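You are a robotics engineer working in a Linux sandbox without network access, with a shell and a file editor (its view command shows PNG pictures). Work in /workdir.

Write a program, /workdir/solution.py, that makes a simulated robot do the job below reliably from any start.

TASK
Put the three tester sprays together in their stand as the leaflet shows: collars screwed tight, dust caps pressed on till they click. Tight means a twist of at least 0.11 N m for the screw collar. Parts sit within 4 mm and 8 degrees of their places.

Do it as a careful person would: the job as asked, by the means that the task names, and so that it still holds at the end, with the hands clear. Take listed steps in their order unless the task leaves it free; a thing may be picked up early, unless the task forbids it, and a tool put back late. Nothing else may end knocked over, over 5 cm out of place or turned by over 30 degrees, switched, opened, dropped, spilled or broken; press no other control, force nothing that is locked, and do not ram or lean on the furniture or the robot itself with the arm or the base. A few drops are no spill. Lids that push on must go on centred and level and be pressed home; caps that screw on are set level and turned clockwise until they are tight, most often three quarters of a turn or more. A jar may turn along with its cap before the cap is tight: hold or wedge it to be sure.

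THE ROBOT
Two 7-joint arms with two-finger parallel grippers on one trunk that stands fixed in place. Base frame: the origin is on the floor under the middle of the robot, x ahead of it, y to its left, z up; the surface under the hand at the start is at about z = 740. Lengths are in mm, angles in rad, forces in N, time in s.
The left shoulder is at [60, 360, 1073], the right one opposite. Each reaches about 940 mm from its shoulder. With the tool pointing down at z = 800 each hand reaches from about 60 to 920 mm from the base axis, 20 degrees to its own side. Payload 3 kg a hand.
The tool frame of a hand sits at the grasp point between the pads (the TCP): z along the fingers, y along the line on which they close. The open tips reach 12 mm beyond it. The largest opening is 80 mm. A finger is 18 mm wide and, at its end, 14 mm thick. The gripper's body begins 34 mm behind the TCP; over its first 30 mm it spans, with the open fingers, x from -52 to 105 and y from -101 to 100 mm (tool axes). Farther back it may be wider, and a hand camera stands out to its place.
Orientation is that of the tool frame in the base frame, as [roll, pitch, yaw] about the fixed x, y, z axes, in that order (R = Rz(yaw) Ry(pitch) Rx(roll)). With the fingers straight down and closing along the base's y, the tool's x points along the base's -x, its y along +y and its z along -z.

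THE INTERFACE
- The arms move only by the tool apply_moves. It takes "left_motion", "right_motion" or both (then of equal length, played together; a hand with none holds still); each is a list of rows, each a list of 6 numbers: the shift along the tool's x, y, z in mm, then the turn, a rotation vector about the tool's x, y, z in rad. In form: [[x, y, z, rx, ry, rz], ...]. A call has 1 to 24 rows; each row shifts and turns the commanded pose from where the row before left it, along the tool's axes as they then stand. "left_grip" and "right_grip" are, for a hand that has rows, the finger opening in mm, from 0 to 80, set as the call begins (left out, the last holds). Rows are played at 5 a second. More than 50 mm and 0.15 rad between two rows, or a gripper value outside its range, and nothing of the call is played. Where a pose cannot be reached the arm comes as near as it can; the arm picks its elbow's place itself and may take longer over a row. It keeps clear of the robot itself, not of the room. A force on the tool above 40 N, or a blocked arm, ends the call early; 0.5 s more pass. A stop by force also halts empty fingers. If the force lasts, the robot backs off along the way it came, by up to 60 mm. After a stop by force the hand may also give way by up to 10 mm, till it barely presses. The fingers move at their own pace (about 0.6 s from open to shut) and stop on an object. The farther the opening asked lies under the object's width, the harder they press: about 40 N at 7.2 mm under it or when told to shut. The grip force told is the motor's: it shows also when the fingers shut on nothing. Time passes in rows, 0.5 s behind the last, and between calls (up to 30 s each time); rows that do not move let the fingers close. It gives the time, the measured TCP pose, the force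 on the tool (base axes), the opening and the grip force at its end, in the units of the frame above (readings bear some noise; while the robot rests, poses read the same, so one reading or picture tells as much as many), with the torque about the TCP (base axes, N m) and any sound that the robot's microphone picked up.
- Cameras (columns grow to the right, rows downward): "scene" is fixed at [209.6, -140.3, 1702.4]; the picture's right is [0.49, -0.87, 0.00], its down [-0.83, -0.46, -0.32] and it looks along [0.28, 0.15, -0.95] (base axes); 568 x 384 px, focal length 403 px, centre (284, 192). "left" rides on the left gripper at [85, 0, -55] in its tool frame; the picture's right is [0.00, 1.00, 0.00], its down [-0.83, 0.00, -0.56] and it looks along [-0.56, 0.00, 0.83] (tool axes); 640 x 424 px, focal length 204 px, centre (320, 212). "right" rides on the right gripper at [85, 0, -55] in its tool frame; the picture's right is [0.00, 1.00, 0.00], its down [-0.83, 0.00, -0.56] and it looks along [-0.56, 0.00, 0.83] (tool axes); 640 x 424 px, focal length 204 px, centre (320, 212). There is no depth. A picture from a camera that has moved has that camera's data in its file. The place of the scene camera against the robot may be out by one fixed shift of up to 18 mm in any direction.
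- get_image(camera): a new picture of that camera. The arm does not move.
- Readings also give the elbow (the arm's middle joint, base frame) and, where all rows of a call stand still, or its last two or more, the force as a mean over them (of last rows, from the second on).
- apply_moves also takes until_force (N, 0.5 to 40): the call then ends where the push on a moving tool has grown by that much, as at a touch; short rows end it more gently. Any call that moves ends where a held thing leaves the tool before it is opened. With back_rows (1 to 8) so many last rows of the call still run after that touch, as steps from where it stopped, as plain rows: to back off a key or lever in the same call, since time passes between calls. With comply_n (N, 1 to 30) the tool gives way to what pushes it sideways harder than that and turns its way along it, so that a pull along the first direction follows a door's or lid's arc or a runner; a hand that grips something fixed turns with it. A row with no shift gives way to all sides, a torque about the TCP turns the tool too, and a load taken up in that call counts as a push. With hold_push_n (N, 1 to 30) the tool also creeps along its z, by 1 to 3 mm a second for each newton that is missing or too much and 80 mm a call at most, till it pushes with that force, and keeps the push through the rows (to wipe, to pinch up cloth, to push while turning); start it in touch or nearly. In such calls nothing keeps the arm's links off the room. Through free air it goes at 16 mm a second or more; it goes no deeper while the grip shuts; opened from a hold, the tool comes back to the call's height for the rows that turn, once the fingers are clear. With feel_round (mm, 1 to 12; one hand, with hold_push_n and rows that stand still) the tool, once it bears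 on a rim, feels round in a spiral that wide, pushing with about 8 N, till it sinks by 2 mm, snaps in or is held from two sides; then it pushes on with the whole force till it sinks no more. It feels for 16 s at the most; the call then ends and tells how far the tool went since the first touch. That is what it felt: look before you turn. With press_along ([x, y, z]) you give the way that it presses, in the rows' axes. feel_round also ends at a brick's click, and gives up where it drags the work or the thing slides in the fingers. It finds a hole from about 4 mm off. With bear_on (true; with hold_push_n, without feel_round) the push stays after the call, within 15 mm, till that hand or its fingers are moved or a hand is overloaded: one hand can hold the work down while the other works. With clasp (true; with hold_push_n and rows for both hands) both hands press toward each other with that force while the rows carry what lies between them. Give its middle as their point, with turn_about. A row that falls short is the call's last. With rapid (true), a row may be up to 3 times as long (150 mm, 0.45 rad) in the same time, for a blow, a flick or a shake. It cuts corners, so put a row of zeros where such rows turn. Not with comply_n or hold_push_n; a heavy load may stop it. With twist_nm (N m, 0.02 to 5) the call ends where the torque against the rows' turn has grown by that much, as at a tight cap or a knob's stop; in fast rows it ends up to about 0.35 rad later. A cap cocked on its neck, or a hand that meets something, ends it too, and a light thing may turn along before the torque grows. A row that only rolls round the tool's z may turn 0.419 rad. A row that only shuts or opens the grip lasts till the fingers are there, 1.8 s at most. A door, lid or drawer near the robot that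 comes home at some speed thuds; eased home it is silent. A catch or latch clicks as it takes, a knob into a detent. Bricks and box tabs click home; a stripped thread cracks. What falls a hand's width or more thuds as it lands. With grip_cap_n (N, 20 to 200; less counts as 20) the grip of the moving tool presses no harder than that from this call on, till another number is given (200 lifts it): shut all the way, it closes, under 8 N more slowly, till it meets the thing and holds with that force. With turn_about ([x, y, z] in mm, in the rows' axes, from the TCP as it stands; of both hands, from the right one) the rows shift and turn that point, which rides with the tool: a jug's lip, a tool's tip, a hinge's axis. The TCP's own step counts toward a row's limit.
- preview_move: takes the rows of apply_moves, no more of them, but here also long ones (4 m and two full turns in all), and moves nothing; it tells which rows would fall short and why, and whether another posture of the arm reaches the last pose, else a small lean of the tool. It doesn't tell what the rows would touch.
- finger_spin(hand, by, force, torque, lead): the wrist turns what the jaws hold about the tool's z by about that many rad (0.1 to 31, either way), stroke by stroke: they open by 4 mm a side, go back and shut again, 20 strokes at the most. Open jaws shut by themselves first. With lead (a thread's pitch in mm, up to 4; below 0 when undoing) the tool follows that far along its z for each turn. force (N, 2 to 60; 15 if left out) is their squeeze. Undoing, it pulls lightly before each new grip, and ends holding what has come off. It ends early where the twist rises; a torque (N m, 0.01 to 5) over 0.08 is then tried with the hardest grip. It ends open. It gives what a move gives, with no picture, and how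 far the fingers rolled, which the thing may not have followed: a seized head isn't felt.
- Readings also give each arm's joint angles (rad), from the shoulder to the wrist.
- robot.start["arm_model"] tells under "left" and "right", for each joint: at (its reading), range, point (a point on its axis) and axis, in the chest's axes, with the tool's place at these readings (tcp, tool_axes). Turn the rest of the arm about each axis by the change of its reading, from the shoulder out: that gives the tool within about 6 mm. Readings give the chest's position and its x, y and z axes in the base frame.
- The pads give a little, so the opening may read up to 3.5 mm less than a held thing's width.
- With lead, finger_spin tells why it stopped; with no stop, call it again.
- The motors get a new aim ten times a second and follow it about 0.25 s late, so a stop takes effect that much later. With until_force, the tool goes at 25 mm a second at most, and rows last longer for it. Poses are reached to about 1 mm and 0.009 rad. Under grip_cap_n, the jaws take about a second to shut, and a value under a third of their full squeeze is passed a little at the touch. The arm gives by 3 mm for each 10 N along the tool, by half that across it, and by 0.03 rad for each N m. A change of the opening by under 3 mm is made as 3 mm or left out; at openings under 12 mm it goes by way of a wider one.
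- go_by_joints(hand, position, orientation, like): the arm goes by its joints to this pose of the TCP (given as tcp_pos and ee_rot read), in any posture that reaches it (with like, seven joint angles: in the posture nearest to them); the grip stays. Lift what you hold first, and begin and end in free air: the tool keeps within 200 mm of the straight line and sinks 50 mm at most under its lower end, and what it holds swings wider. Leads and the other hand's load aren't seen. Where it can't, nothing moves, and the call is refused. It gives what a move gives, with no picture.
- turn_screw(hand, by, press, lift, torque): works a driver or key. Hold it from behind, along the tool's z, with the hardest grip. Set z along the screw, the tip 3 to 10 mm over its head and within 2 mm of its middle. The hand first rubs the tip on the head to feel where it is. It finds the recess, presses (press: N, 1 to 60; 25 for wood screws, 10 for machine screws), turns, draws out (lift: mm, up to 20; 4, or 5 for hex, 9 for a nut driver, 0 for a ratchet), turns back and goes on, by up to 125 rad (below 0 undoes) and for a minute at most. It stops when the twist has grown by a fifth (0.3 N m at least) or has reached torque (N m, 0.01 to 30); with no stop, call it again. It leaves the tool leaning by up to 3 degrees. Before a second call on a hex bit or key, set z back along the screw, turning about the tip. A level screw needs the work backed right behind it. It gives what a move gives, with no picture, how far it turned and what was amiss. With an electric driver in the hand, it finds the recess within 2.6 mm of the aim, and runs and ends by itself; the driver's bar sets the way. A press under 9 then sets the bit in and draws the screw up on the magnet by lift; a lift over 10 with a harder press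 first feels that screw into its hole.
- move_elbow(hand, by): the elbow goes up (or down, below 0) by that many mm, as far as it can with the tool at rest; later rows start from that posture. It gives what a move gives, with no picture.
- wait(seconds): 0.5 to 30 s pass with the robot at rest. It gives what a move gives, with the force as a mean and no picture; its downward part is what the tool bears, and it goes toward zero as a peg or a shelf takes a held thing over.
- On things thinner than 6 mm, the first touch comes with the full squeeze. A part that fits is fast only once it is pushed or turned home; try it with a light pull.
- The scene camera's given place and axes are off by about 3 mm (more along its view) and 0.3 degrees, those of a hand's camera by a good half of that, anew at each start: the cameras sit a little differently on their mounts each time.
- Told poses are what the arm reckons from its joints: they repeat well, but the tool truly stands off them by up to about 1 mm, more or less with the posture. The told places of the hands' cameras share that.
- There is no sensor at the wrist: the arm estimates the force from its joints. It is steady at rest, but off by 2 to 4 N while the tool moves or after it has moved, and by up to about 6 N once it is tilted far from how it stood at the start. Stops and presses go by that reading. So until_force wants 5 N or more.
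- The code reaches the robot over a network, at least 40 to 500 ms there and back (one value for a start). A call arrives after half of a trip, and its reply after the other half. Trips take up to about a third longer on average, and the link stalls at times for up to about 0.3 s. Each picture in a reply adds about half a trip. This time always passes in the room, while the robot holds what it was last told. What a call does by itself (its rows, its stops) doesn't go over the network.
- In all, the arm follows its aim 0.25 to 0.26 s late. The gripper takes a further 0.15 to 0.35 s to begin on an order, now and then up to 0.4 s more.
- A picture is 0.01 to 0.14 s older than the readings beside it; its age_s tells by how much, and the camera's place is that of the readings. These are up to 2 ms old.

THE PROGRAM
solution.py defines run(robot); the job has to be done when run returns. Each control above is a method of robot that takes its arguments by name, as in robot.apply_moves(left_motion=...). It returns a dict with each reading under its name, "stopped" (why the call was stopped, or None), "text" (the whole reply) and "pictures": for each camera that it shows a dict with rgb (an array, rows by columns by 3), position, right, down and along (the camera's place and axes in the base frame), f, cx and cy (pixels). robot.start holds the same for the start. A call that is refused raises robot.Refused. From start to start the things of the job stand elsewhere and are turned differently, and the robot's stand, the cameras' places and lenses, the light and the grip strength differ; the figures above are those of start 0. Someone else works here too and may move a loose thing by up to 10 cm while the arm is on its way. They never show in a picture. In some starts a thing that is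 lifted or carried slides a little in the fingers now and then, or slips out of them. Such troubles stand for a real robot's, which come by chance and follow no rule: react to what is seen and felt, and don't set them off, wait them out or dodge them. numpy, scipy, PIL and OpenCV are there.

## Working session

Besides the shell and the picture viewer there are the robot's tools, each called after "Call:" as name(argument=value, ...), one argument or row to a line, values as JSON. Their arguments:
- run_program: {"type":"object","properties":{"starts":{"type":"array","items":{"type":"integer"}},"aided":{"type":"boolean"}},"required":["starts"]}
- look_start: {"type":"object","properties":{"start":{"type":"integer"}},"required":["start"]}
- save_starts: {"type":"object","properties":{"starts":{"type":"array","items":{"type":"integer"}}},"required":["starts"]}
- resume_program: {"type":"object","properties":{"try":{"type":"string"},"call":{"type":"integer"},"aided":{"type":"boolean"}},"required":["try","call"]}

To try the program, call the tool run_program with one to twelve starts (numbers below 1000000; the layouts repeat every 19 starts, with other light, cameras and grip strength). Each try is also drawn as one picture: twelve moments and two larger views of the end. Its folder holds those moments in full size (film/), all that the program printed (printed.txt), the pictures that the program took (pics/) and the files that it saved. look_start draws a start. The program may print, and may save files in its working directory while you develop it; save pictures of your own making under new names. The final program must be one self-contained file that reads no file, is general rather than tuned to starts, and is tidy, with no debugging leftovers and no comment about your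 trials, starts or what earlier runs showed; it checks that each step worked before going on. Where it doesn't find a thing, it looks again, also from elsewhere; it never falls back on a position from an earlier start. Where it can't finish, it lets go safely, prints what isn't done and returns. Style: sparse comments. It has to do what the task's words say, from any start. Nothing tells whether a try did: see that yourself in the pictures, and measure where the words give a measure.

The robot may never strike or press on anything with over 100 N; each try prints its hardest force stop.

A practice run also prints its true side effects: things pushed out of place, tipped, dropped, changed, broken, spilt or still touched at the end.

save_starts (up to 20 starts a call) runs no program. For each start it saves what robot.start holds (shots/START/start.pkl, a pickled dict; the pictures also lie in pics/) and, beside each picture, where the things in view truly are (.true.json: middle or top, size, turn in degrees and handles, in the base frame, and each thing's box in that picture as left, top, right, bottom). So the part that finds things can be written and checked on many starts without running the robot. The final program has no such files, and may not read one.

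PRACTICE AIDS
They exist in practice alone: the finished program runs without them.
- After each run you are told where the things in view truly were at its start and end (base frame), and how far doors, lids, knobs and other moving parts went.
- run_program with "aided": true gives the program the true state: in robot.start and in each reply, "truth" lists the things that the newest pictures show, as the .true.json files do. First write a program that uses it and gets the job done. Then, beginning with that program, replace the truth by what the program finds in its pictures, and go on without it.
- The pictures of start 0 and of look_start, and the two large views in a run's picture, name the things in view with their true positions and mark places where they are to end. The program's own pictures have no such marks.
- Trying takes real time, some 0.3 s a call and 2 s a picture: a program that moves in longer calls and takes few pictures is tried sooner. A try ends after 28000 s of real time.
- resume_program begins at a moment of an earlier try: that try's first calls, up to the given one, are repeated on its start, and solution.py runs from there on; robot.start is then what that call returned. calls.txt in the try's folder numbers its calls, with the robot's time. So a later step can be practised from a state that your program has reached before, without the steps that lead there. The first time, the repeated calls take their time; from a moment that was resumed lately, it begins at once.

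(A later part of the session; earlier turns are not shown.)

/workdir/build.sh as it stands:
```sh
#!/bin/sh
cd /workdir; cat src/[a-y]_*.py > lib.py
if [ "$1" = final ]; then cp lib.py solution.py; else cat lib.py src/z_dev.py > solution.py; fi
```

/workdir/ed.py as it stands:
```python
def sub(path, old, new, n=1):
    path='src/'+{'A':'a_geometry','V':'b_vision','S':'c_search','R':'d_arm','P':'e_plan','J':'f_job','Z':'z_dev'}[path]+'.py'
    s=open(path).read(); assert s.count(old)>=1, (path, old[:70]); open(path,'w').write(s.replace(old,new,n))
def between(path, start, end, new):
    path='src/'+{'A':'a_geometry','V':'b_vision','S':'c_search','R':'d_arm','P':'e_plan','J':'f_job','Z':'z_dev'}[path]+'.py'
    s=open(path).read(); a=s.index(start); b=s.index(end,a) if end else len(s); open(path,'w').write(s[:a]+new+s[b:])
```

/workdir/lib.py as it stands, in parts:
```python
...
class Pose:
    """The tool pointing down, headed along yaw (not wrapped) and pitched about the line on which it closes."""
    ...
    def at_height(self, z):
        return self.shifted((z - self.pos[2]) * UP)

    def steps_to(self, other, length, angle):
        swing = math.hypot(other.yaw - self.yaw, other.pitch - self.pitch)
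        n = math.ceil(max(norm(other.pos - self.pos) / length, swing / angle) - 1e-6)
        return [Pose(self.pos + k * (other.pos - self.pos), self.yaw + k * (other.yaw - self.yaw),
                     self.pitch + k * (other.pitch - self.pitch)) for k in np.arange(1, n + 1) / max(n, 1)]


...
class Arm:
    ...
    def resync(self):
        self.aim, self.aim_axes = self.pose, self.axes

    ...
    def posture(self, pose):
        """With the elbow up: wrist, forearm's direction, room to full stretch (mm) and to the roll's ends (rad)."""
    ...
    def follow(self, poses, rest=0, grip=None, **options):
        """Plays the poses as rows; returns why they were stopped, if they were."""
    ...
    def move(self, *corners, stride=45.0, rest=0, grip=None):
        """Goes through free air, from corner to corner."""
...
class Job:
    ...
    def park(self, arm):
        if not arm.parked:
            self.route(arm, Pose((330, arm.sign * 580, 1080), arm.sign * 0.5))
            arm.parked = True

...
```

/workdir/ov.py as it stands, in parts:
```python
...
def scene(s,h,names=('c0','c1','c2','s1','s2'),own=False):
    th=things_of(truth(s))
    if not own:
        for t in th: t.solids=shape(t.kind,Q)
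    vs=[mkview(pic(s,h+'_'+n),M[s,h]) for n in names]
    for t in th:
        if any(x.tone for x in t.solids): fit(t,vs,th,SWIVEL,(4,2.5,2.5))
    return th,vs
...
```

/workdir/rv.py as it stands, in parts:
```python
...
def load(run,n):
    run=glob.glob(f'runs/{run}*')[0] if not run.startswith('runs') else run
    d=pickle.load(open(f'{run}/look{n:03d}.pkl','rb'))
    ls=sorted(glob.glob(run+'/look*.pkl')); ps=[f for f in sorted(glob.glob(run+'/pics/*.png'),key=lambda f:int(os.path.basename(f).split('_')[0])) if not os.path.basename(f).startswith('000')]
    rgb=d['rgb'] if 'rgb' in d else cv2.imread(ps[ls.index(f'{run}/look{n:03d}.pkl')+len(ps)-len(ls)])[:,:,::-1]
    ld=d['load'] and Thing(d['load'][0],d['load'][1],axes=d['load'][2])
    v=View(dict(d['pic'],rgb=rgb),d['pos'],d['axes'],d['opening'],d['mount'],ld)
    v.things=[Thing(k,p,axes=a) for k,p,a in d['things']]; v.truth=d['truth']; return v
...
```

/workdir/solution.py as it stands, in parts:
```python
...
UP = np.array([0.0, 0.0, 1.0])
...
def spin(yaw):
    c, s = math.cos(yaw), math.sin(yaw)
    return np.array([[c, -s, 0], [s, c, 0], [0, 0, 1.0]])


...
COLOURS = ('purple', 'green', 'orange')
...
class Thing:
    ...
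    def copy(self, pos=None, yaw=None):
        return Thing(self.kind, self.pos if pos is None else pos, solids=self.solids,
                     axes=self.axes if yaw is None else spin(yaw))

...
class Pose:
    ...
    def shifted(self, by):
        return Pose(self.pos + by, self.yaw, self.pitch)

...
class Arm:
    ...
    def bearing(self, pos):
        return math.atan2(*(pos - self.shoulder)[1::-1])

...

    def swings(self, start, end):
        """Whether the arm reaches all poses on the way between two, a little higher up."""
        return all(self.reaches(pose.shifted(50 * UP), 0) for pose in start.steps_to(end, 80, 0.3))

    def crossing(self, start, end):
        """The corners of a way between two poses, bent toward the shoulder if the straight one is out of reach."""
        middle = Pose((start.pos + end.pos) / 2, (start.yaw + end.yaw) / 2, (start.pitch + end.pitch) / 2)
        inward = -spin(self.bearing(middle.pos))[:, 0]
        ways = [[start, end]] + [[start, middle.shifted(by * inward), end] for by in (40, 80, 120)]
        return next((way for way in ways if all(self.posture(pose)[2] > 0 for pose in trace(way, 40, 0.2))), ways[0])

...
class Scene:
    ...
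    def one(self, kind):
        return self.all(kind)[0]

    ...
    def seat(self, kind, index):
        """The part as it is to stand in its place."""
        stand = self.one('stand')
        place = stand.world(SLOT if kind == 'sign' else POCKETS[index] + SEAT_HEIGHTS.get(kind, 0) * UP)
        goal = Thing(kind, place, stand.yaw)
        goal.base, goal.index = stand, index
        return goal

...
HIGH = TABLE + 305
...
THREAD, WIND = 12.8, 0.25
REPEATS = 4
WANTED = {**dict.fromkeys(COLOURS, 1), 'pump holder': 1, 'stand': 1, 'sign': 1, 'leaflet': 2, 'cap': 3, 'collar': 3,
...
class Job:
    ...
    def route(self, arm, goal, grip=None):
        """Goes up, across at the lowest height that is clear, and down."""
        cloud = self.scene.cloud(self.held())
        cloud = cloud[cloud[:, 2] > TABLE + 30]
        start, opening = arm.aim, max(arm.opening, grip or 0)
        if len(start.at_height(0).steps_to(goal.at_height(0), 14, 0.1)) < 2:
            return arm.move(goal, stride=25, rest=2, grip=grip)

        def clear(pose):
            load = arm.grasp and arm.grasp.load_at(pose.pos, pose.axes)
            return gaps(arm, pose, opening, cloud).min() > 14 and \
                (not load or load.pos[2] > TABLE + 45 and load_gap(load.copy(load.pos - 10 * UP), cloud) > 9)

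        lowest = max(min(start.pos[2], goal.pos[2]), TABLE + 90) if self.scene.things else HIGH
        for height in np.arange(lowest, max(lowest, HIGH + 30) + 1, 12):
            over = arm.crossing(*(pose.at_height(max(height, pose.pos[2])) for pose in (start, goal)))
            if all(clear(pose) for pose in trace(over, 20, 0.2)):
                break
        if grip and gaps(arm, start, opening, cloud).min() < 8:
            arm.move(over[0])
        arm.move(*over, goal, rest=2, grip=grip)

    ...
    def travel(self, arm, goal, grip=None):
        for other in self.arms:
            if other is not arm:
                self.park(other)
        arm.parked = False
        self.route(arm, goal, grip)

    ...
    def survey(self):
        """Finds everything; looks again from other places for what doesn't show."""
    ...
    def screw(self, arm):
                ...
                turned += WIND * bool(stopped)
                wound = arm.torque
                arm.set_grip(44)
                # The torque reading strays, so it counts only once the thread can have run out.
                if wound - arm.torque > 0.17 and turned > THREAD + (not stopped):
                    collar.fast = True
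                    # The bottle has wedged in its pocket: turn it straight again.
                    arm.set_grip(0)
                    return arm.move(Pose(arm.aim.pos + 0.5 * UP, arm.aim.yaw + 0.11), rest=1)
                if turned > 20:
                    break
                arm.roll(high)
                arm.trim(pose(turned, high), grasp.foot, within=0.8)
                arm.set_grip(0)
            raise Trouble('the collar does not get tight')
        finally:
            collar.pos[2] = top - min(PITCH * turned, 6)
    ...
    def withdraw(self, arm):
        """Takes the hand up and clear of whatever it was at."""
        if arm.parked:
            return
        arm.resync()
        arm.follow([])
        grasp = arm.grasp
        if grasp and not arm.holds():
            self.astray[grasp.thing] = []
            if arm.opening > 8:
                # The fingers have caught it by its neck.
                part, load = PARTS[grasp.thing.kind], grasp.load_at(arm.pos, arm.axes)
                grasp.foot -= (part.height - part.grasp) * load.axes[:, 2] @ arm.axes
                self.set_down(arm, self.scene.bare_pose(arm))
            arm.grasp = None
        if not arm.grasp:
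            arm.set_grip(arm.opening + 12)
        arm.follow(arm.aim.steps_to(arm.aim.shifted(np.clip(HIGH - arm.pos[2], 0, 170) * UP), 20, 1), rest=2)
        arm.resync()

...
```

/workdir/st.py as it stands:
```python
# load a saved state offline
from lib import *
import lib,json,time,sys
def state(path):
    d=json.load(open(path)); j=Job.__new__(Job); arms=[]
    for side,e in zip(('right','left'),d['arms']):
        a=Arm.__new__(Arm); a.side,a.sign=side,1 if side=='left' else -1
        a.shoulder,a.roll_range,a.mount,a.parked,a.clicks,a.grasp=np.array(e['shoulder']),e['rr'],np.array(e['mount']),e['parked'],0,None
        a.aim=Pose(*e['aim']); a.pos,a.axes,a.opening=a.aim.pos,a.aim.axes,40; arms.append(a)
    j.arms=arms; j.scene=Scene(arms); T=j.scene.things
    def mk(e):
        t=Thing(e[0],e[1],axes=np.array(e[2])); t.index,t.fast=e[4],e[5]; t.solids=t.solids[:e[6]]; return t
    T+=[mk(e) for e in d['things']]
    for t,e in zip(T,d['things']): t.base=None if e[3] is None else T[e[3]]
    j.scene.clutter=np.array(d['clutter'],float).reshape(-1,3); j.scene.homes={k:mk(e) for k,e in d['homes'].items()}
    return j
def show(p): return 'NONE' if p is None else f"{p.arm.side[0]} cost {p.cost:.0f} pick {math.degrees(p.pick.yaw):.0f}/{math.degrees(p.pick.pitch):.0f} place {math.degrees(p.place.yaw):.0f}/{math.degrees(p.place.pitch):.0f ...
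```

```bash
cd /workdir && cat src/a_geometry.py && ls runs | tail -3 && ls runs/039* | head -20
```

```text
"""Puts three tester sprays together in their stand: bottles, pumps, collars, caps, then the sign."""
import collections
import functools
import itertools
import math
import re

import cv2
import numpy as np
from scipy import ndimage
from scipy.optimize import least_squares
from scipy.spatial import ConvexHull, cKDTree
from scipy.spatial.transform import Rotation

TABLE = 740.0
UP = np.array([0.0, 0.0, 1.0])


# ---------------------------------------------------------------- shapes

def spin(yaw):
    c, s = math.cos(yaw), math.sin(yaw)
    return np.array([[c, -s, 0], [s, c, 0], [0, 0, 1.0]])


def turn(vector):
    return Rotation.from_rotvec(vector).as_matrix()


def wrap(angle, period=2 * math.pi):
    return (angle + period / 2) % period - period / 2


def heading(line):
    """The yaw of a hand that closes along the line."""
    return math.atan2(-line[0], line[1])


def norm(vector):
    return float(np.linalg.norm(vector))


class Solid:
    """A convex piece of one colour."""

    def __init__(self, points, tone):
        points = np.asarray(points, float)
        hull = ConvexHull(points)
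        planes = np.unique(hull.equations.round(5), axis=0)
        self.points, self.faces, self.tone = points[hull.vertices], points[hull.simplices], tone
        self.normals, self.offsets = planes[:, :3], planes[:, 3]
        self.middle = self.points.mean(0)
        self.radius = np.linalg.norm(self.points - self.middle, axis=1).max()

    def cuts(self, eye, ends):
        rate = (ends - eye) @ self.normals.T + 1e-12
        share = -(self.normals @ eye + self.offsets) / rate
        enter = np.where(rate < 0, share, 0).max(1).clip(min=0)
        return enter < np.where(rate > 0, share, 1).min(1).clip(max=1)


def block(xs, ys, zs, tone):
    return Solid(list(itertools.product(xs, ys, zs)), tone)


def ring(radius, z, half=(0, 0), count=24):
    """A circle, or with half a rounded rectangle."""
    angles = (np.arange(count) + 0.5) * 2 * math.pi / count
    around = np.c_[np.cos(angles), np.sin(angles)]
    return np.c_[radius * around + np.sign(around) * half, np.full(count, float(z))]


def barrel(tone, *rings):
    return Solid(np.vstack([ring(*r) for r in rings]), tone)


def trough(x, y, inner, wall, floor, top, flare):
    """Four walls, each with a lip that leans out by flare (sideways, up)."""
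    solids = []
    for axis, side in itertools.product((0, 1), (-1, 1)):
        def section(out, z, thickness):
            corners = [(side * (inner[axis] / 2 + out + t), end * (inner[1 - axis] / 2 + wall), z)
                       for t in (0, thickness) for end in (-1, 1)]
            return [(x + c[axis], y + c[1 - axis], z) for c in corners]
        solids.append(Solid(section(0, floor, wall) + section(0, top, wall), 'black'))
        solids.append(Solid(section(0, top, wall) + section(flare[0], top + flare[1], flare[2]), 'black'))
    return solids


def bottle_shape(tone):
    half = (13.9, 6.8)
    return [barrel(tone, (9.1, 0, half), (11, 3, half), (11, 91.6, half), (9, 97.8, half), (5, 100.6, half)),
            barrel(tone, (11.9, 100.6), (11.9, 118)), barrel('mouth', (8.3, 117.9), (8.3, 118))]


COLOURS = ('purple', 'green', 'orange')
POCKETS = [np.array([x, 12.6, 10.0]) for x in (-78, 0, 78)]
SLOT = np.array([0, -27.5, 10.0])
SEAT_HEIGHTS = {'pump': 10.0, 'collar': 113.0, 'cap': 124.0}
RACK = [np.array([0, y, 14.0]) for y in (-48, 0, 48)]
SHAPES = {
    **{tone: bottle_shape(tone) for tone in COLOURS},
    'pump': [barrel('white', (7.15, 110), (7.15, 137), (5.5, 138)), barrel('white', (11.1, 108), (11.1, 110)),
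             barrel('white', (2.1, 74), (6, 82), (6, 108)), barrel('white', (2.1, 0), (2.1, 74))],
    'collar': [barrel('black', (15.6, 0), (15.6, 15.6)), barrel('black', (11, 15.6), (11, 22.5), (9.2, 24))],
    'cap': [barrel('teal', (13.5, 0), (13.5, 30.1), (11.7, 32))],
    'sign': [block((-90, 90), (-1.9, 1.9), (0, 34), 'yellow')],
    'stand': [block((-115, 115), (-47.5, 47.5), (0, 10), None),
              *[wall for x, y, _ in POCKETS for wall in trough(x, y, (51.5, 37.8), 4, 10, 32.1, (2.1, 1, 2.1))],
              *trough(*SLOT[:2], (181.1, 4.7), 4.2, 10, 13, (2.3, 3.2, 1.5))],
    'pump holder': [block((-30, 30), (-80, 80), (0, 8), 'wood'), block((-20, 20), (-78, 78), (112, 122), 'wood'),
                    block((-20, 20), (-78, -68), (8, 112), 'wood'), block((-20, 20), (68, 78), (8, 112), 'wood')],
    'sign holder': [block((-60, 60), (-20, 20), (0, 10), None), block((-50, 50), (-8, 8), (10, 18), None)],
    'leaflet': [Solid([(x, y, z) for x in (-215, 215) for y, z in ((-6, 0), (120, 268), (193, 0))], None)],
}


class Thing:
    """A shape at a place, by the middle of its foot. base: what it rides on; fast: it is right home."""

    def __init__(self, kind, pos, yaw=0.0, solids=None, axes=None):
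        self.kind, self.pos = kind, np.array(pos, float)
        self.axes = spin(yaw) if axes is None else axes
        self.solids = solids or SHAPES[kind]
        self.base, self.index, self.fast = None, None, False

    @property
    def yaw(self):
        return math.atan2(self.axes[1, 0], self.axes[0, 0])

    @property
    def fallen(self):
        return self.axes[2, 2] < 0.99

    @property
    def seated(self):
        return self.base is not None and self.base.kind == 'stand'

    def world(self, points):
        return np.asarray(points, float) @ self.axes.T + self.pos

    def local(self, points):
        return (np.asarray(points, float) - self.pos) @ self.axes

    def copy(self, pos=None, yaw=None):
        return Thing(self.kind, self.pos if pos is None else pos, solids=self.solids,
                     axes=self.axes if yaw is None else spin(yaw))

    def skin(self):
        return self.world(skin_of(self.kind))


@functools.lru_cache(None)
def skin_of(kind):
    """Points all over a shape's surface; the pump holder is closed, as nothing gets under its top from above."""
    gap = 10.0 if kind == 'leaflet' else 4.0
    points = []
    for solid in SHAPES[kind] + [block((-20, 20), (-78, 78), (8, 112), None)] * (kind == 'pump holder'):
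        for a, b, c in solid.faces:
            n = int(max(norm(b - a), norm(c - a), norm(c - b)) / gap) + 1
            i, j = np.triu_indices(n + 1)
            points.append(a + np.outer(i / n, b - a) + np.outer((j - i) / n, c - a))
    points = np.vstack(points)
    return points[np.unique(np.round(points / gap), axis=0, return_index=True)[1]]


def hand_shape(opening):
    """What the hand's own camera sees of it, in tool axes."""
    solids = [block((-20, 20), (-104, 104), (-110, -34), None)]
    for side in (-1, 1):
        def section(inner, outer, z):
            return [(x, side * (opening / 2 + y), z) for x in (-9.5, 9.5) for y in (inner, outer)]
        solids.append(Solid(section(0.8, 14.5, 10.5) + section(0.8, 14.5, -5), 'black'))
        solids.append(Solid(section(8, 15, -5) + section(12, 27, -22) + section(0, 27, -36), None))
    return solids
039_start69
039_start70
039_start71
runs/039_start60:
calls.txt
film
film.png
log.txt
look003.pkl
look005.pkl
look007.pkl
look010.pkl
look012.pkl
look014.pkl
look016.pkl
look018.pkl
look024.pkl
look026.pkl
look030.pkl
look033.pkl
look035.pkl
look041.pkl
look043.pkl
```

```bash
cd /workdir && tail -22 runs/039_start68/log.txt | cut -c1-260; cat runs/039_start68/printed.txt | tail -5; tail -8 runs/039_start68/calls.txt | cut -c1-200
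```

```text
#337 674s     r 4 {'until_force': 8} [666.9 -23.3 787.6] yaw 1.604 F [-3.0 0.3 2.0] Mz -0.33 op 18.30 
#338 675s     r 1 {'grip': 0.0} [666.8 -23.4 787.5] yaw 1.595 F [-2.8 0.6 1.1] Mz -0.24 op 3.30 
#339 676s PLACE sign real 1381
#341 680s   inhand sign n dfoot [0.0 0.0 0.0] dpitch 0.0 before TRUE[1.8 -1.5 1.0] dya after TRUE[1.8 -1.5 1.0] dyaw -0.1 tilt 0
#341 680s   locate stand 1 True n 495 sh 0.76 0.76 d [-2.4 0.4] 0.1 at [787.6 71.3 740.0] TRUE[1.4 -0.3 0.0] dyaw -0.4 tilt 0
#343 682s   inhand sign n dfoot [0.0 0.0 0.0] dpitch 0.0 before TRUE[1.5 -1.8 0.1] dya after TRUE[1.5 -1.8 0.1] dyaw -0.1 tilt 0
#343 682s   locate stand 2 True n 1066 sh 0.65 0.61 d [0.1 -0.0] 0.1 at [787.7 71.3 740.0] TRUE[1.3 -0.3 0.0] dyaw -0.5 tilt 0
#343 682s SINK  real 1394
#346 687s     r 10 {'until_force': 6} [801.9 -21.7 787.2] yaw 1.426 F [-2.1 0.0 1.6] Mz -0.20 op 3.30 stopped in row 9 (right hand): TOUCH
#347 689s     r 4 {'until_force': 5} [801.7 -21.7 787.2] yaw 1.428 F [-0.8 0.3 1.9] Mz -0.21 op 3.30 stopped in row 4 (right hand): TOUCH
#348 690s     r 4 {'until_force': 6} [802.0 -21.8 787.1] yaw 1.424 F [-2.6 -0.7 2.7] Mz -0.38 op 3.30 stopped in row 3 (right hand): TOUCH
#349 691s     r 1 {'grip': 10.0} [801.4 -22.2 787.2] yaw 1.424 F [-2.9 -0.1 3.2] Mz -0.32 op 10.10 
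#351 693s   locate sign 1 True n 113 sh 0.94 0.94 d [-1.0 0.1] 0.1 at [814.4 67.6 750.0] TRUE[1.6 -0.6 0.0] dyaw -0.6 tilt 0
#353 699s     r 21 {'grip': 80.0} [717.6 71.6 970.1] yaw -2.852 F [-0.1 -0.7 0.9] Mz -0.12 op 79.60 
#354 699s   locate stand 1 True n 252 sh 0.59 0.60 d [2.9 0.2] -0.0 at [790.6 71.5 740.0] TRUE[-1.6 -0.5 0.0] dyaw -0.4 tilt 0
#354 699s   locate cap 1 True n 85 sh 1.00 1.00 d [-3.3 -0.3] 0.0 at [775.0 73.6 874.0] TRUE[2.0 0.4 -1.0] dyaw -26.1 tilt 0
#354 699s   locate cap 1 True n 81 sh 1.00 1.00 d [-3.8 -1.3] 0.0 at [787.3 149.4 874.0] TRUE[1.7 0.6 -1.0] dyaw -6.4 tilt 0
#354 699s   locate cap 1 True n 98 sh 1.00 1.00 d [-2.6 1.4] 0.0 at [763.5 -3.0 874.0] TRUE[1.5 -1.0 -1.0] dyaw 28.4 tilt 0
#354 699s WITHDRAW  real 1431
#356 701s     r 1 {'grip': 80.0} [717.6 71.5 970.2] yaw -2.852 F [0.0 -0.5 1.1] Mz -0.12 op 79.60 
#358 705s WITHDRAW  real 1437
#358 705s END real 1437
Trouble: the stand seems to have moved.
Trouble: the right arm fell short.
All parts are in place.
351 692.9 s get_image
352 694.4 s apply_moves
353 699.2 s apply_moves
354 699.3 s get_image
355 700.6 s apply_moves
356 701.4 s apply_moves
357 703.7 s apply_moves
358 704.9 s apply_moves
```

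```bash
cd /workdir && cat src/z_dev.py | sed -n 1,60p; cat sim3.py | head -60; grep -l "fell short" runs/*/printed.txt | xargs -I{} sh -c 'echo {} $(grep -c "fell short" {})'
```

```text
# ======== DEV ========
import time as _time, pickle as _pickle, traceback as _tb
_LOG=open('log.txt','w'); _S={'n':0,'t':0.0,'truth':None,'job':None,'t0':_time.time()}
def log(*a):
    f=lambda x: str(np.round(x,1).tolist()).replace(',','') if isinstance(x,np.ndarray) else f'{x:.2f}' if isinstance(x,float) else str(x)
    _LOG.write(f"#{_S['n']} {_S['t']:.0f}s "+' '.join(map(f,a))+'\n'); _LOG.flush()
_KIND={'tester stand':'stand','mist pump':'pump','tester sign':'sign','screw collar':'collar','dust cap':'cap','pump holder':'pump holder'}
def _true(thing):
    best=None
    for t in _S['truth'] or []:
        k=_KIND.get(t['name']) or ('spray bottle' in t['name'] and t['name'].split()[0])
        if k==thing.kind:
            mid=thing.world([0,0,(BULKS[k][1] if k in BULKS else t['size'][2])/2]); d=np.array(t['centre'])-mid
            if best is None or norm(d)<norm(best[0]): best=(d,t)
    if not best: return ''
    return f"TRUE{np.round(best[0],1).tolist()} dyaw {math.degrees(wrap(math.radians(best[1]['yaw'])-thing.yaw,math.pi)):.1f} tilt {best[1].get('tilt')}".replace(',','')
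class _Robot:
    def __init__(s,r): s.r=r; s.start=r.start; s.Refused=r.Refused
    def __getattr__(s,name):
        def call(**k):
            r=getattr(s.r,name)(**k); _S['n']+=1; _S['t']=r.get('time',_S['t'])
            if name=='get_image': _S['truth']=r.get('truth')
            else:
                h='left' if 'left_motion' in k or k.get('hand')=='left' else 'right'
                o={a:b for a,b in k.items() if 'motion' not in a}
                ex=[l for l in r['text'].split('\n') if not l.startswith(('time','left','chest','right','truth','stops so'))]
                o={a.replace(h+'_',''):b for a,b in o.items()}; ex=[l.replace('the force on the tool changed by as much as was asked','TOUCH').split('; the commanded pose now lies')[0] for l in ex]
                if o or ex: log('   ',h[0],len(k.get(h+'_motion',[])),o,np.array(r[h+'_tcp_pos']),'yaw %.3f'%r[h+'_ee_rot'][2],'F',np.array(r[h+'_contact_force']),'Mz',r[h+'_moment'][2],'op',r[h+'_opening'],' | '.join(ex)[:230])
            return r
        return call
_look=Arm.look
def look(self):
    v=_look(self); v.n=_S['n']; j=_S['job']
    _pickle.dump(dict(pic=dict(position=v.told_eye,right=v.told_axes[:,0],down=v.told_axes[:,1],along=v.told_axes[:,2],f=v.focal,cx=v.centre[0],cy=v.centre[1]),side=self.side,pos=self.pos,axes=self.axes,opening=self.opening,mount=self.mount,load=v.load and (v.load.kind,v.load.pos,v.load.axes),things=[(t.kind,t.pos,t.axes) for t in j.standing()],truth=_S['truth']),open(f'look{v.n:03d}.pkl','wb'))
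    return v
Arm.look=look
_fit=fit
def fit(*a,**k):
    r=_fit(*a,**k); _S['fit']=r; return r
_locate=Job.locate
def locate(self,thing,views,*a,**k):
    r=_locate(self,thing,views,*a,**k); t=r or thing
    log('  locate',thing.kind,len(views),bool(r),'n',_S['fit'][0],'sh',_S['fit'][1],_S['fit'][2],'d',(t.pos-thing.pos)[:2],'%.1f'%math.degrees(wrap(t.yaw-thing.yaw)),'at',t.pos,_true(t)); return r
Job.locate=locate
_pres=View.presence
def presence(self,thing,others):
    r=_pres(self,thing,others)
    if r[0]>30 and r[1]<0.55: log('  presence',thing.kind,thing.pos,r[0],float(r[1]))
    return r
View.presence=presence
_cg=Job.check_grasp
def check_grasp(self,arm,view):
    g=arm.grasp; before=_true(view.load); ld=view.load; _cg(self,arm,view); s=arm.grasp
    log('  inhand',g.thing.kind,'n','dfoot',s.foot-g.foot,'dpitch %.1f'%math.degrees(s.pitch-g.pitch),'before',before[:22],'after',_true(view.load))
Job.check_grasp=check_grasp
def _trace(name,desc=lambda *a:''):
    f=getattr(Job,name)
    def g(self,*a,**k):
from sim import *
def nominal(run):
    j=first(run); j.snaps=None; j.retries=0; t0=time.time(); ok=j.go(lambda:not j.scene.loose('cap'))
    return run[-2:],ok,round(time.time()-t0),' '.join(x for x in j.trace if 'spot' in x or float(x.split(':')[-1])>14)
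if __name__=='__main__':
    for r in mp.Pool(2).map(nominal,sorted(glob.glob('runs/023_start*'))[1:]+sorted(glob.glob('runs/034_start*')),1): print(*r)
runs/020_start5/printed.txt 2
runs/022_start30/printed.txt 1
runs/023_start36/printed.txt 1
runs/034_start49/printed.txt 1
runs/039_start68/printed.txt 1
```

```bash
cd /workdir && export OMP_NUM_THREADS=1 && cat sim.py | head -50; for r in 022_start30 034_start49 023_start36; do echo $r; cat runs/$r/printed.txt | tail -4; done; python3 - <<'E'
from lib import *
import pickle,glob
s=pickle.load(open(glob.glob('shots/*/start.pkl')[0],'rb'))
class R: start=s
a=Arm(R,'right')
for p in [(717.6,71.5,970.2),(717.6,71.5,1000),(717.6,71.5,1020),(717.6,71.5,1045),(710,57,1046)]:
    print(p,a.posture(Pose(p,0.29))[2:])
E
```

```text
# plan-level simulation: a part is moved by 50-100 mm as the arm sets out for it
from st import *
import glob,copy,pickle,multiprocessing as mp,os
class Sim(Job):
    def carry(self,plan):
        sc=self.scene; t,g=plan.thing,plan.goal
        if self.snaps is not None and t.kind in ('collar','cap',*COLOURS) and t not in self.seen:
            self.seen.add(t); s,self.snaps=self.snaps,None; s.append((copy.deepcopy(self),sc.things.index(t))); self.snaps=s
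        self.trace.append(f'{t.kind}>{"seat" if g.seated else "spot"}:{plan.cost:.0f}')
        for a in self.arms: a.parked=a is not plan.arm
        t.base=None; sc.relocate(t,g.copy()); sc.settle(t); t.fast=True
    def push_sign(self): raise StopIteration
    def drag(self,t):
        way=self.scene.plan_drag(t)
        if way: self.trace.append('drag'); self.scene.relocate(t,way[2])
        return bool(way)
    def go(self,until):
        try:
            for _ in range(40):
                if until(): return True
                if not self.step(): return True
        except Trouble as t: self.trace.append(str(t))
        return False
def first(run):
    j=state(sorted(glob.glob(run+'/state*s.json'))[0]); j.__class__=Sim
    j.errand=j.blocked=None; j.doubted,j.silent,j.astray=set(),set(),{}; j.trace,j.snaps,j.seen=[],[],set(); j.troubles=collections.Counter(); return j
def cases(run):
    rng=np.random.default_rng(int(run.split('start')[1])); j=first(run); ok=j.go(lambda:not j.scene.loose('cap')); out=[]
    for s,i in j.snaps:
        for _ in range(10):
            k=copy.deepcopy(s); sc=k.scene; t=sc.things[i]; cloud=sc.cloud([t])
            for _ in range(50):
                a=rng.random()*6.28; p=t.copy(t.pos+(50+50*rng.random())*np.array([np.cos(a),np.sin(a),0]))
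                if load_gap(p,cloud)>8 and p.pos[0]>320: break
            else: continue
            sc.relocate(t,p); k.trace=[]; k.blocked=None
            seat=sc.seat(t.kind,COLOURS.index(t.kind) if t.kind in COLOURS else 1)
            pl=(sc.plan(t,seat) if t.kind in COLOURS else not sc.awkward(t) and True)
            out.append((run,k,i,pl is True or bool(pl) and pl.cost<EASY))
    return ok,j.trace,out
def solve(c):
    run,k,i,_=c; k=copy.deepcopy(k); k.__class__=Sim; t=k.scene.things[i]; p=t.pos.copy(); n=sum(x.seated for x in k.scene.things); t0=time.time()
    ok=k.go(lambda:t.seated and 'pump holder' not in k.scene.homes or t.kind not in COLOURS and norm(t.pos-p)>1 and not k.scene.awkward(t))
    return ok,run[5:],t.kind,p[:2].round().astype(int).tolist(),n,round(time.time()-t0),k.trace
if __name__=='__main__':
    pool=mp.Pool(2)
    if not os.path.exists('cases.pkl'):
        R=pool.map(cases,sorted(glob.glob('runs/023_start*'))[1:]+sorted(glob.glob('runs/034_start*')),1)
        print([r[0] for r in R]); C=[c for r in R for c in r[2]]; pickle.dump((len(C),[c for c in C if not c[3]]),open('cases.pkl','wb'))
    n,C=pickle.load(open('cases.pkl','rb')); ix=list(range(len(C)))
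022_start30
Trouble: the right arm fell short.
Trouble: the sign seems to have left its place.
All parts are in place.
034_start49
Trouble: the right arm was stopped: stopped in row 2 (right hand): the held thing left the tool; the commanded pose is now the measured one.
Trouble: no way to take the sign to its place.
Trouble: the right arm fell short.
All parts are in place.
023_start36
Trouble: the orange has left the hand.
Trouble: the left arm fell short.
Trouble: the right arm was stopped: stopped in row 3 (right hand): the held thing left the tool; the commanded pose is now the measured one.
All parts are in place.
(717.6, 71.5, 970.2) (13.05792916336361, np.float64(1.786306537765879))
(717.6, 71.5, 1000) (8.050942902299312, np.float64(1.786306537765879))
(717.6, 71.5, 1020) (4.013753952602315, np.float64(1.786306537765879))
(717.6, 71.5, 1045) (-1.7813094040831174, np.float64(1.786306537765879))
(710, 57, 1046) (11.7771922241526, np.float64(1.79660606725293))
```

```bash
cd /workdir && cp -r src bak/src039 && cat lib.py > solution.py && cat >> solution.py <<'E'

def run(robot):
    job=Job(robot); arm=job.arms[0]
    job.park(job.arms[1])
    class P:
        start=robot.start; Refused=robot.Refused
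        def apply_moves(s,**k):
            r=robot.apply_moves(**k)
            print(len(k['right_motion']),r['time'],r['right_tcp_pos'],r['stopped'],r['right_joint angles'],[l for l in r['text'].split('\n') if not l.startswith(('time','left_','chest','right_','truth'))])
            return r
    arm.robot=P()
    for z,x in ((1045,717.6),(1045,712),(1045,706),(1045,700),(1020,717.6)):
        try:
            print('---',z,x,arm.posture(Pose((x,71.5,z),0.29))[2])
            arm.resync(); arm.move(Pose((650,40,1000),0.29),Pose((x,71.5,970),0.29),rest=2)
            arm.follow(arm.aim.steps_to(arm.aim.at_height(z),20,1),rest=2); arm.resync()
            arm.move(Pose((500,-300,1060),0),rest=2)
        except Trouble as t: print(t)
E
```

```text
(no output)
```

Call:
run_program(
  starts=[68],
  aided=true,
)

```text
start 68: the program ran to its end; ended at 44 s after 16 calls; force stops 0; side effects: none; picture: runs/040_start68/film.png
truly, at the start (base frame, mm): tester stand middle [789.0, 71.0, 758.0], turned 81.0 degrees; purple spray bottle middle [739.0, -143.0, 799.0], turned 133.0 degrees; mist pump middle [739.0, 265.0, 823.0], turned -77.0 degrees; green spray bottle middle [865.0, -131.0, 799.0], turned -27.0 degrees; mist pump middle [785.0, 276.0, 823.0], turned -77.0 degrees; orange spray bottle middle [618.0, -130.0, 799.0], turned 93.0 degrees; mist pump middle [832.0, 286.0, 823.0], turned -77.0 degrees; tester sign middle [678.0, 68.0, 767.0], turned -78.0 degrees; screw collar middle [640.0, 305.0, 752.0], turned 72.0 degrees; dust cap middle [537.0, 287.0, 756.0], turned 32.0 degrees; screw collar middle [571.0, -38.0, 752.0], turned 4.0 degrees; dust cap middle [543.0, 58.0, 756.0], turned 153.0 degrees; screw collar middle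 [591.0, 153.0, 752.0], turned -1.0 degrees; dust cap middle [601.0, 84.0, 756.0], turned 173.0 degrees; laundry bar carton middle [609.0, 365.0, 749.0], turned -90.0 degrees; pump holder middle [785.0, 276.0, 801.0], turned -77.0 degrees
truly, at the end (base frame, mm): tester stand middle [789.0, 71.0, 758.0], turned 81.0 degrees; purple spray bottle middle [739.0, -143.0, 799.0], turned 133.0 degrees; mist pump middle [739.0, 265.0, 823.0], turned -77.0 degrees; green spray bottle middle [865.0, -131.0, 799.0], turned -27.0 degrees; mist pump middle [785.0, 276.0, 823.0], turned -77.0 degrees; orange spray bottle middle [618.0, -130.0, 799.0], turned 93.0 degrees; mist pump middle [832.0, 286.0, 823.0], turned -77.0 degrees; tester sign middle [678.0, 68.0, 767.0], turned -78.0 degrees; screw collar middle [640.0, 305.0, 752.0], turned 72.0 degrees; dust cap middle [537.0, 287.0, 756.0], turned 32.0 degrees; screw collar middle [571.0, -38.0, 752.0], turned 4.0 degrees; dust cap middle [543.0, 58.0, 756.0], turned 153.0 degrees; screw collar middle [591.0, 153.0, 752.0], turned -1.0 degrees; dust cap middle [601.0, 84.0, 756.0], turned 173.0 degrees; green mailer right front ear middle [576.0, 542.0, 741.0], turned to -0.0 degrees (shut 90.0, open 0.0); green mailer front wall middle [575.0, 645.0, 741.0], turned to 0.0 degrees (shut 90.0, open 0.0)
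truly, parts that move: green mailer right front ear turns from 90 (shut) to 0 (open) degrees: -0 at the start, -0 to -0 on the way, -0 at the end; green mailer front wall turns from 90 (shut) to 0 (open) degrees: 0 at the start, 0 to 0 on the way, 0 at the end
--- 1045 717.6 -1.5910171161536937
11 5.4 [717.6, 71.1, 969.4] None [0.503, 0.962, 0.162, 0.853, -0.14, 1.335, 0.337] ["right joints allow a turn about the tool's z of: [1.745, -4.189]"]
6 7.4 [716.2, 70.8, 1044.4] None [0.541, 1.072, 0.147, 0.461, -0.133, 1.614, 0.316] ["right joints allow a turn about the tool's z of: [0.0, 0.0]"]
12 10.9 [501.4, -300.2, 1060.1] None [0.269, -0.295, -0.129, 2.417, -0.038, 1.019, 0.164] ["right joints allow a turn about the tool's z of: [1.92, -4.538]"]
--- 1045 712 2.9375783244556715
14 14.3 [712.6, 71.8, 969.5] None [0.538, 0.93, 0.091, 0.904, -0.077, 1.312, 0.325] ["right joints allow a turn about the tool's z of: [1.92, -4.189]"]
6 16.1 [712.4, 71.3, 1044.4] None [0.552, 0.976, 0.089, 0.63, -0.075, 1.539, 0.316] ["right joints allow a turn about the tool's z of: [1.745, -4.014]"]
12 19.3 [500.7, -299.8, 1060.0] None [0.272, -0.297, -0.131, 2.419, -0.044, 1.019, 0.169] ["right joints allow a turn about the tool's z of: [1.92, -4.538]"]
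--- 1045 706 7.774399953071679
14 22.7 [705.7, 72.0, 970.9] None [0.541, 0.888, 0.087, 0.974, -0.07, 1.279, 0.326] ["right joints allow a turn about the tool's z of: [1.92, -4.189]"]
6 24.5 [706.1, 71.3, 1045.8] None [0.548, 0.901, 0.089, 0.761, -0.068, 1.48, 0.321] ["right joints allow a turn about the tool's z of: [1.745, -4.014]"]
12 27.6 [500.6, -300.6, 1059.6] None [0.229, -0.295, -0.089, 2.421, -0.033, 1.018, 0.155] ["right joints allow a turn about the tool's z of: [1.92, -4.538]"]
--- 1045 700 12.595167604210701
14 31.0 [702.6, 71.3, 972.0] None [0.541, 0.864, 0.086, 1.014, -0.068, 1.26, 0.333] ["right joints allow a turn about the tool's z of: [1.92, -4.189]"]
6 32.8 [702.6, 71.5, 1044.7] None [0.548, 0.862, 0.087, 0.833, -0.066, 1.443, 0.33] ["right joints allow a turn about the tool's z of: [1.745, -4.014]"]
12 35.9 [501.0, -300.6, 1062.8] None [0.237, -0.3, -0.096, 2.419, -0.042, 1.019, 0.162] ["right joints allow a turn about the tool's z of: [1.92, -4.538]"]
--- 1020 717.6 4.209083697097071
14 39.3 [717.8, 71.1, 968.9] None [0.543, 0.962, 0.075, 0.85, -0.065, 1.335, 0.316] ["right joints allow a turn about the tool's z of: [1.92, -4.014]"]
5 40.9 [718.3, 70.7, 1018.7] None [0.55, 0.99, 0.075, 0.67, -0.063, 1.485, 0.311] ["right joints allow a turn about the tool's z of: [1.745, -4.014]"]
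12 44.1 [500.7, -300.6, 1060.1] None [0.229, -0.295, -0.091, 2.417, -0.03, 1.021, 0.157] ["right joints allow a turn about the tool's z of: [1.92, -4.538]"]
```

```bash
cd /workdir && export OMP_NUM_THREADS=1 && PYTHONPATH=. python3 - <<'E'
from ed import *
sub('R','''    def swings(self, start, end):''','''    def drawn_in(self, pose):
        """The pose, moved toward the shoulder if it lies at the very end of the arm's reach or beyond."""
        lack = max(3 - self.posture(pose)[2], 0)
        return pose.shifted(-1.25 * lack * spin(self.bearing(pose.pos))[:, 0])

    def swings(self, start, end):''')
sub('J','''over = arm.crossing(*(pose.at_height(max(height, pose.pos[2])) for pose in (start, goal)))''',
 '''over = arm.crossing(*(arm.drawn_in(pose.at_height(height)) if height > pose.pos[2] else pose
                                  for pose in (start, goal)))''')
sub('J','''        arm.follow(arm.aim.steps_to(arm.aim.shifted(np.clip(HIGH - arm.pos[2], 0, 170) * UP), 20, 1), rest=2)
''','''        rise = arm.aim.steps_to(arm.aim.shifted(np.clip(HIGH - arm.pos[2], 0, 170) * UP), 20, 1)
        arm.follow([arm.drawn_in(pose) for pose in rise], rest=2)
''')
sub('J','arm.aim.yaw + 0.11','arm.aim.yaw + 0.07')
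sub('J','REPEATS = 4','REPEATS = 5')
E
./build.sh final; awk 'length>120' src/[a-y]*.py; cat >> solution.py <<'E'

def run(robot):
    job=Job(robot); arm=job.arms[0]
    job.survey()
    job.park(job.arms[1]); arm.parked=False
    class P:
        start=robot.start; Refused=robot.Refused
        def apply_moves(s,**k):
            r=robot.apply_moves(**k)
            print(len(k['right_motion']),r['time'],r['right_tcp_pos'],r['stopped'],[l for l in r['text'].split('\n') if not l.startswith(('time','left_','chest','right_','truth','right joints'))])
            return r
    arm.robot=P()
    stand=job.scene.one('stand')
    for i,k in enumerate(COLOURS):
        job.scene.things.append(job.scene.seat('cap',i).copy())
    for x,y,z,yaw,pitch in ((717.6,71.5,970,0.29,0),(725,71.5,960,0.29,0),(800,-22,900,-1.7,0),(860,-130,930,0.2,0)):
        try:
            goal=Pose((x,y,z),yaw,pitch)
            print('---',x,y,z,arm.posture(goal)[2:])
            arm.resync(); job.travel(arm,goal,80)
            job.withdraw(arm); job.park(arm)
        except Trouble as t: print(t)
E
```

```text
(no output)
```

Call:
run_program(
  starts=[68],
  aided=true,
)

```text
start 68: the program ran to its end; ended at 71 s after 28 calls; force stops 0; side effects: none; picture: runs/041_start68/film.png
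truly, at the start (base frame, mm): tester stand middle [789.0, 71.0, 758.0], turned 81.0 degrees; purple spray bottle middle [739.0, -143.0, 799.0], turned 133.0 degrees; mist pump middle [739.0, 265.0, 823.0], turned -77.0 degrees; green spray bottle middle [865.0, -131.0, 799.0], turned -27.0 degrees; mist pump middle [785.0, 276.0, 823.0], turned -77.0 degrees; orange spray bottle middle [618.0, -130.0, 799.0], turned 93.0 degrees; mist pump middle [832.0, 286.0, 823.0], turned -77.0 degrees; tester sign middle [678.0, 68.0, 767.0], turned -78.0 degrees; screw collar middle [640.0, 305.0, 752.0], turned 72.0 degrees; dust cap middle [537.0, 287.0, 756.0], turned 32.0 degrees; screw collar middle [571.0, -38.0, 752.0], turned 4.0 degrees; dust cap middle [543.0, 58.0, 756.0], turned 153.0 degrees; screw collar middle [591.0, 153.0, 752.0], turned -1.0 degrees; dust cap middle [601.0, 84.0, 756.0], turned 173.0 degrees; laundry bar carton middle [609.0, 365.0, 749.0], turned -90.0 degrees; pump holder middle [785.0, 276.0, 801.0], turned -77.0 degrees
truly, at the end (base frame, mm): tester stand middle [789.0, 71.0, 758.0], turned 81.0 degrees; purple spray bottle middle [739.0, -143.0, 799.0], turned 133.0 degrees; mist pump middle [739.0, 265.0, 823.0], turned -77.0 degrees; green spray bottle middle [865.0, -131.0, 799.0], turned -27.0 degrees; mist pump middle [785.0, 276.0, 823.0], turned -77.0 degrees; orange spray bottle middle [618.0, -130.0, 799.0], turned 93.0 degrees; mist pump middle [832.0, 286.0, 823.0], turned -77.0 degrees; tester sign middle [678.0, 68.0, 767.0], turned -78.0 degrees; screw collar middle [640.0, 305.0, 752.0], turned 72.0 degrees; dust cap middle [537.0, 287.0, 756.0], turned 32.0 degrees; screw collar middle [571.0, -38.0, 752.0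], turned 4.0 degrees; dust cap middle [543.0, 58.0, 756.0], turned 153.0 degrees; screw collar middle [591.0, 153.0, 752.0], turned -1.0 degrees; dust cap middle [601.0, 84.0, 756.0], turned 173.0 degrees; sign holder middle [678.0, 68.0, 749.0], turned 12.0 degrees; tester spray leaflet middle [1051.0, 116.0, 873.0], turned -97.0 degrees
truly, parts that move: green mailer right front ear turns from 90 (shut) to 0 (open) degrees: -0 at the start, -0 to -0 on the way, -0 at the end; green mailer front wall turns from 90 (shut) to 0 (open) degrees: 0 at the start, 0 to 0 on the way, 0 at the end
--- 717.6 71.5 970 (13.292326367864916, np.float64(1.786273349216862))
20 39.7 [719.1, 71.0, 972.0] None []
1 40.5 [719.8, 70.5, 971.9] None []
1 41.3 [719.8, 70.5, 972.0] None []
6 43.1 [713.0, 67.1, 1045.0] None []
19 47.7 [331.8, -581.2, 1080.0] None []
--- 725 71.5 960 (8.554697451139305, np.float64(1.7913951946372149))
20 52.5 [726.8, 70.0, 960.1] None []
1 53.2 [726.8, 69.8, 960.1] None []
1 54.0 [726.8, 69.8, 960.1] None []
7 56.0 [714.9, 62.7, 1044.7] None []
19 60.6 [326.9, -578.0, 1079.3] None []
--- 800 -22 900 (-6.8064936771271505, np.float64(-0.05145787099320387))
21 65.5 [792.2, -24.4, 919.0] None ['right hand out of reach, approached as far as the arm can: row 19 (row 19: joint 7 at its end (1 is at the shoulder); short by 20.0 mm and 0.0 rad)']
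the right arm fell short
--- 860 -130 930 (-27.637565844034953, np.float64(1.9970724526590855))
1 66.5 [787.7, -27.0, 931.2] None []
18 70.6 [833.3, -138.6, 931.0] None ['right hand out of reach, approached as far as the arm can: row 16 (row 16: the arm is stretched; short by 28.0 mm and 0.0 rad)']
the right arm fell short
```

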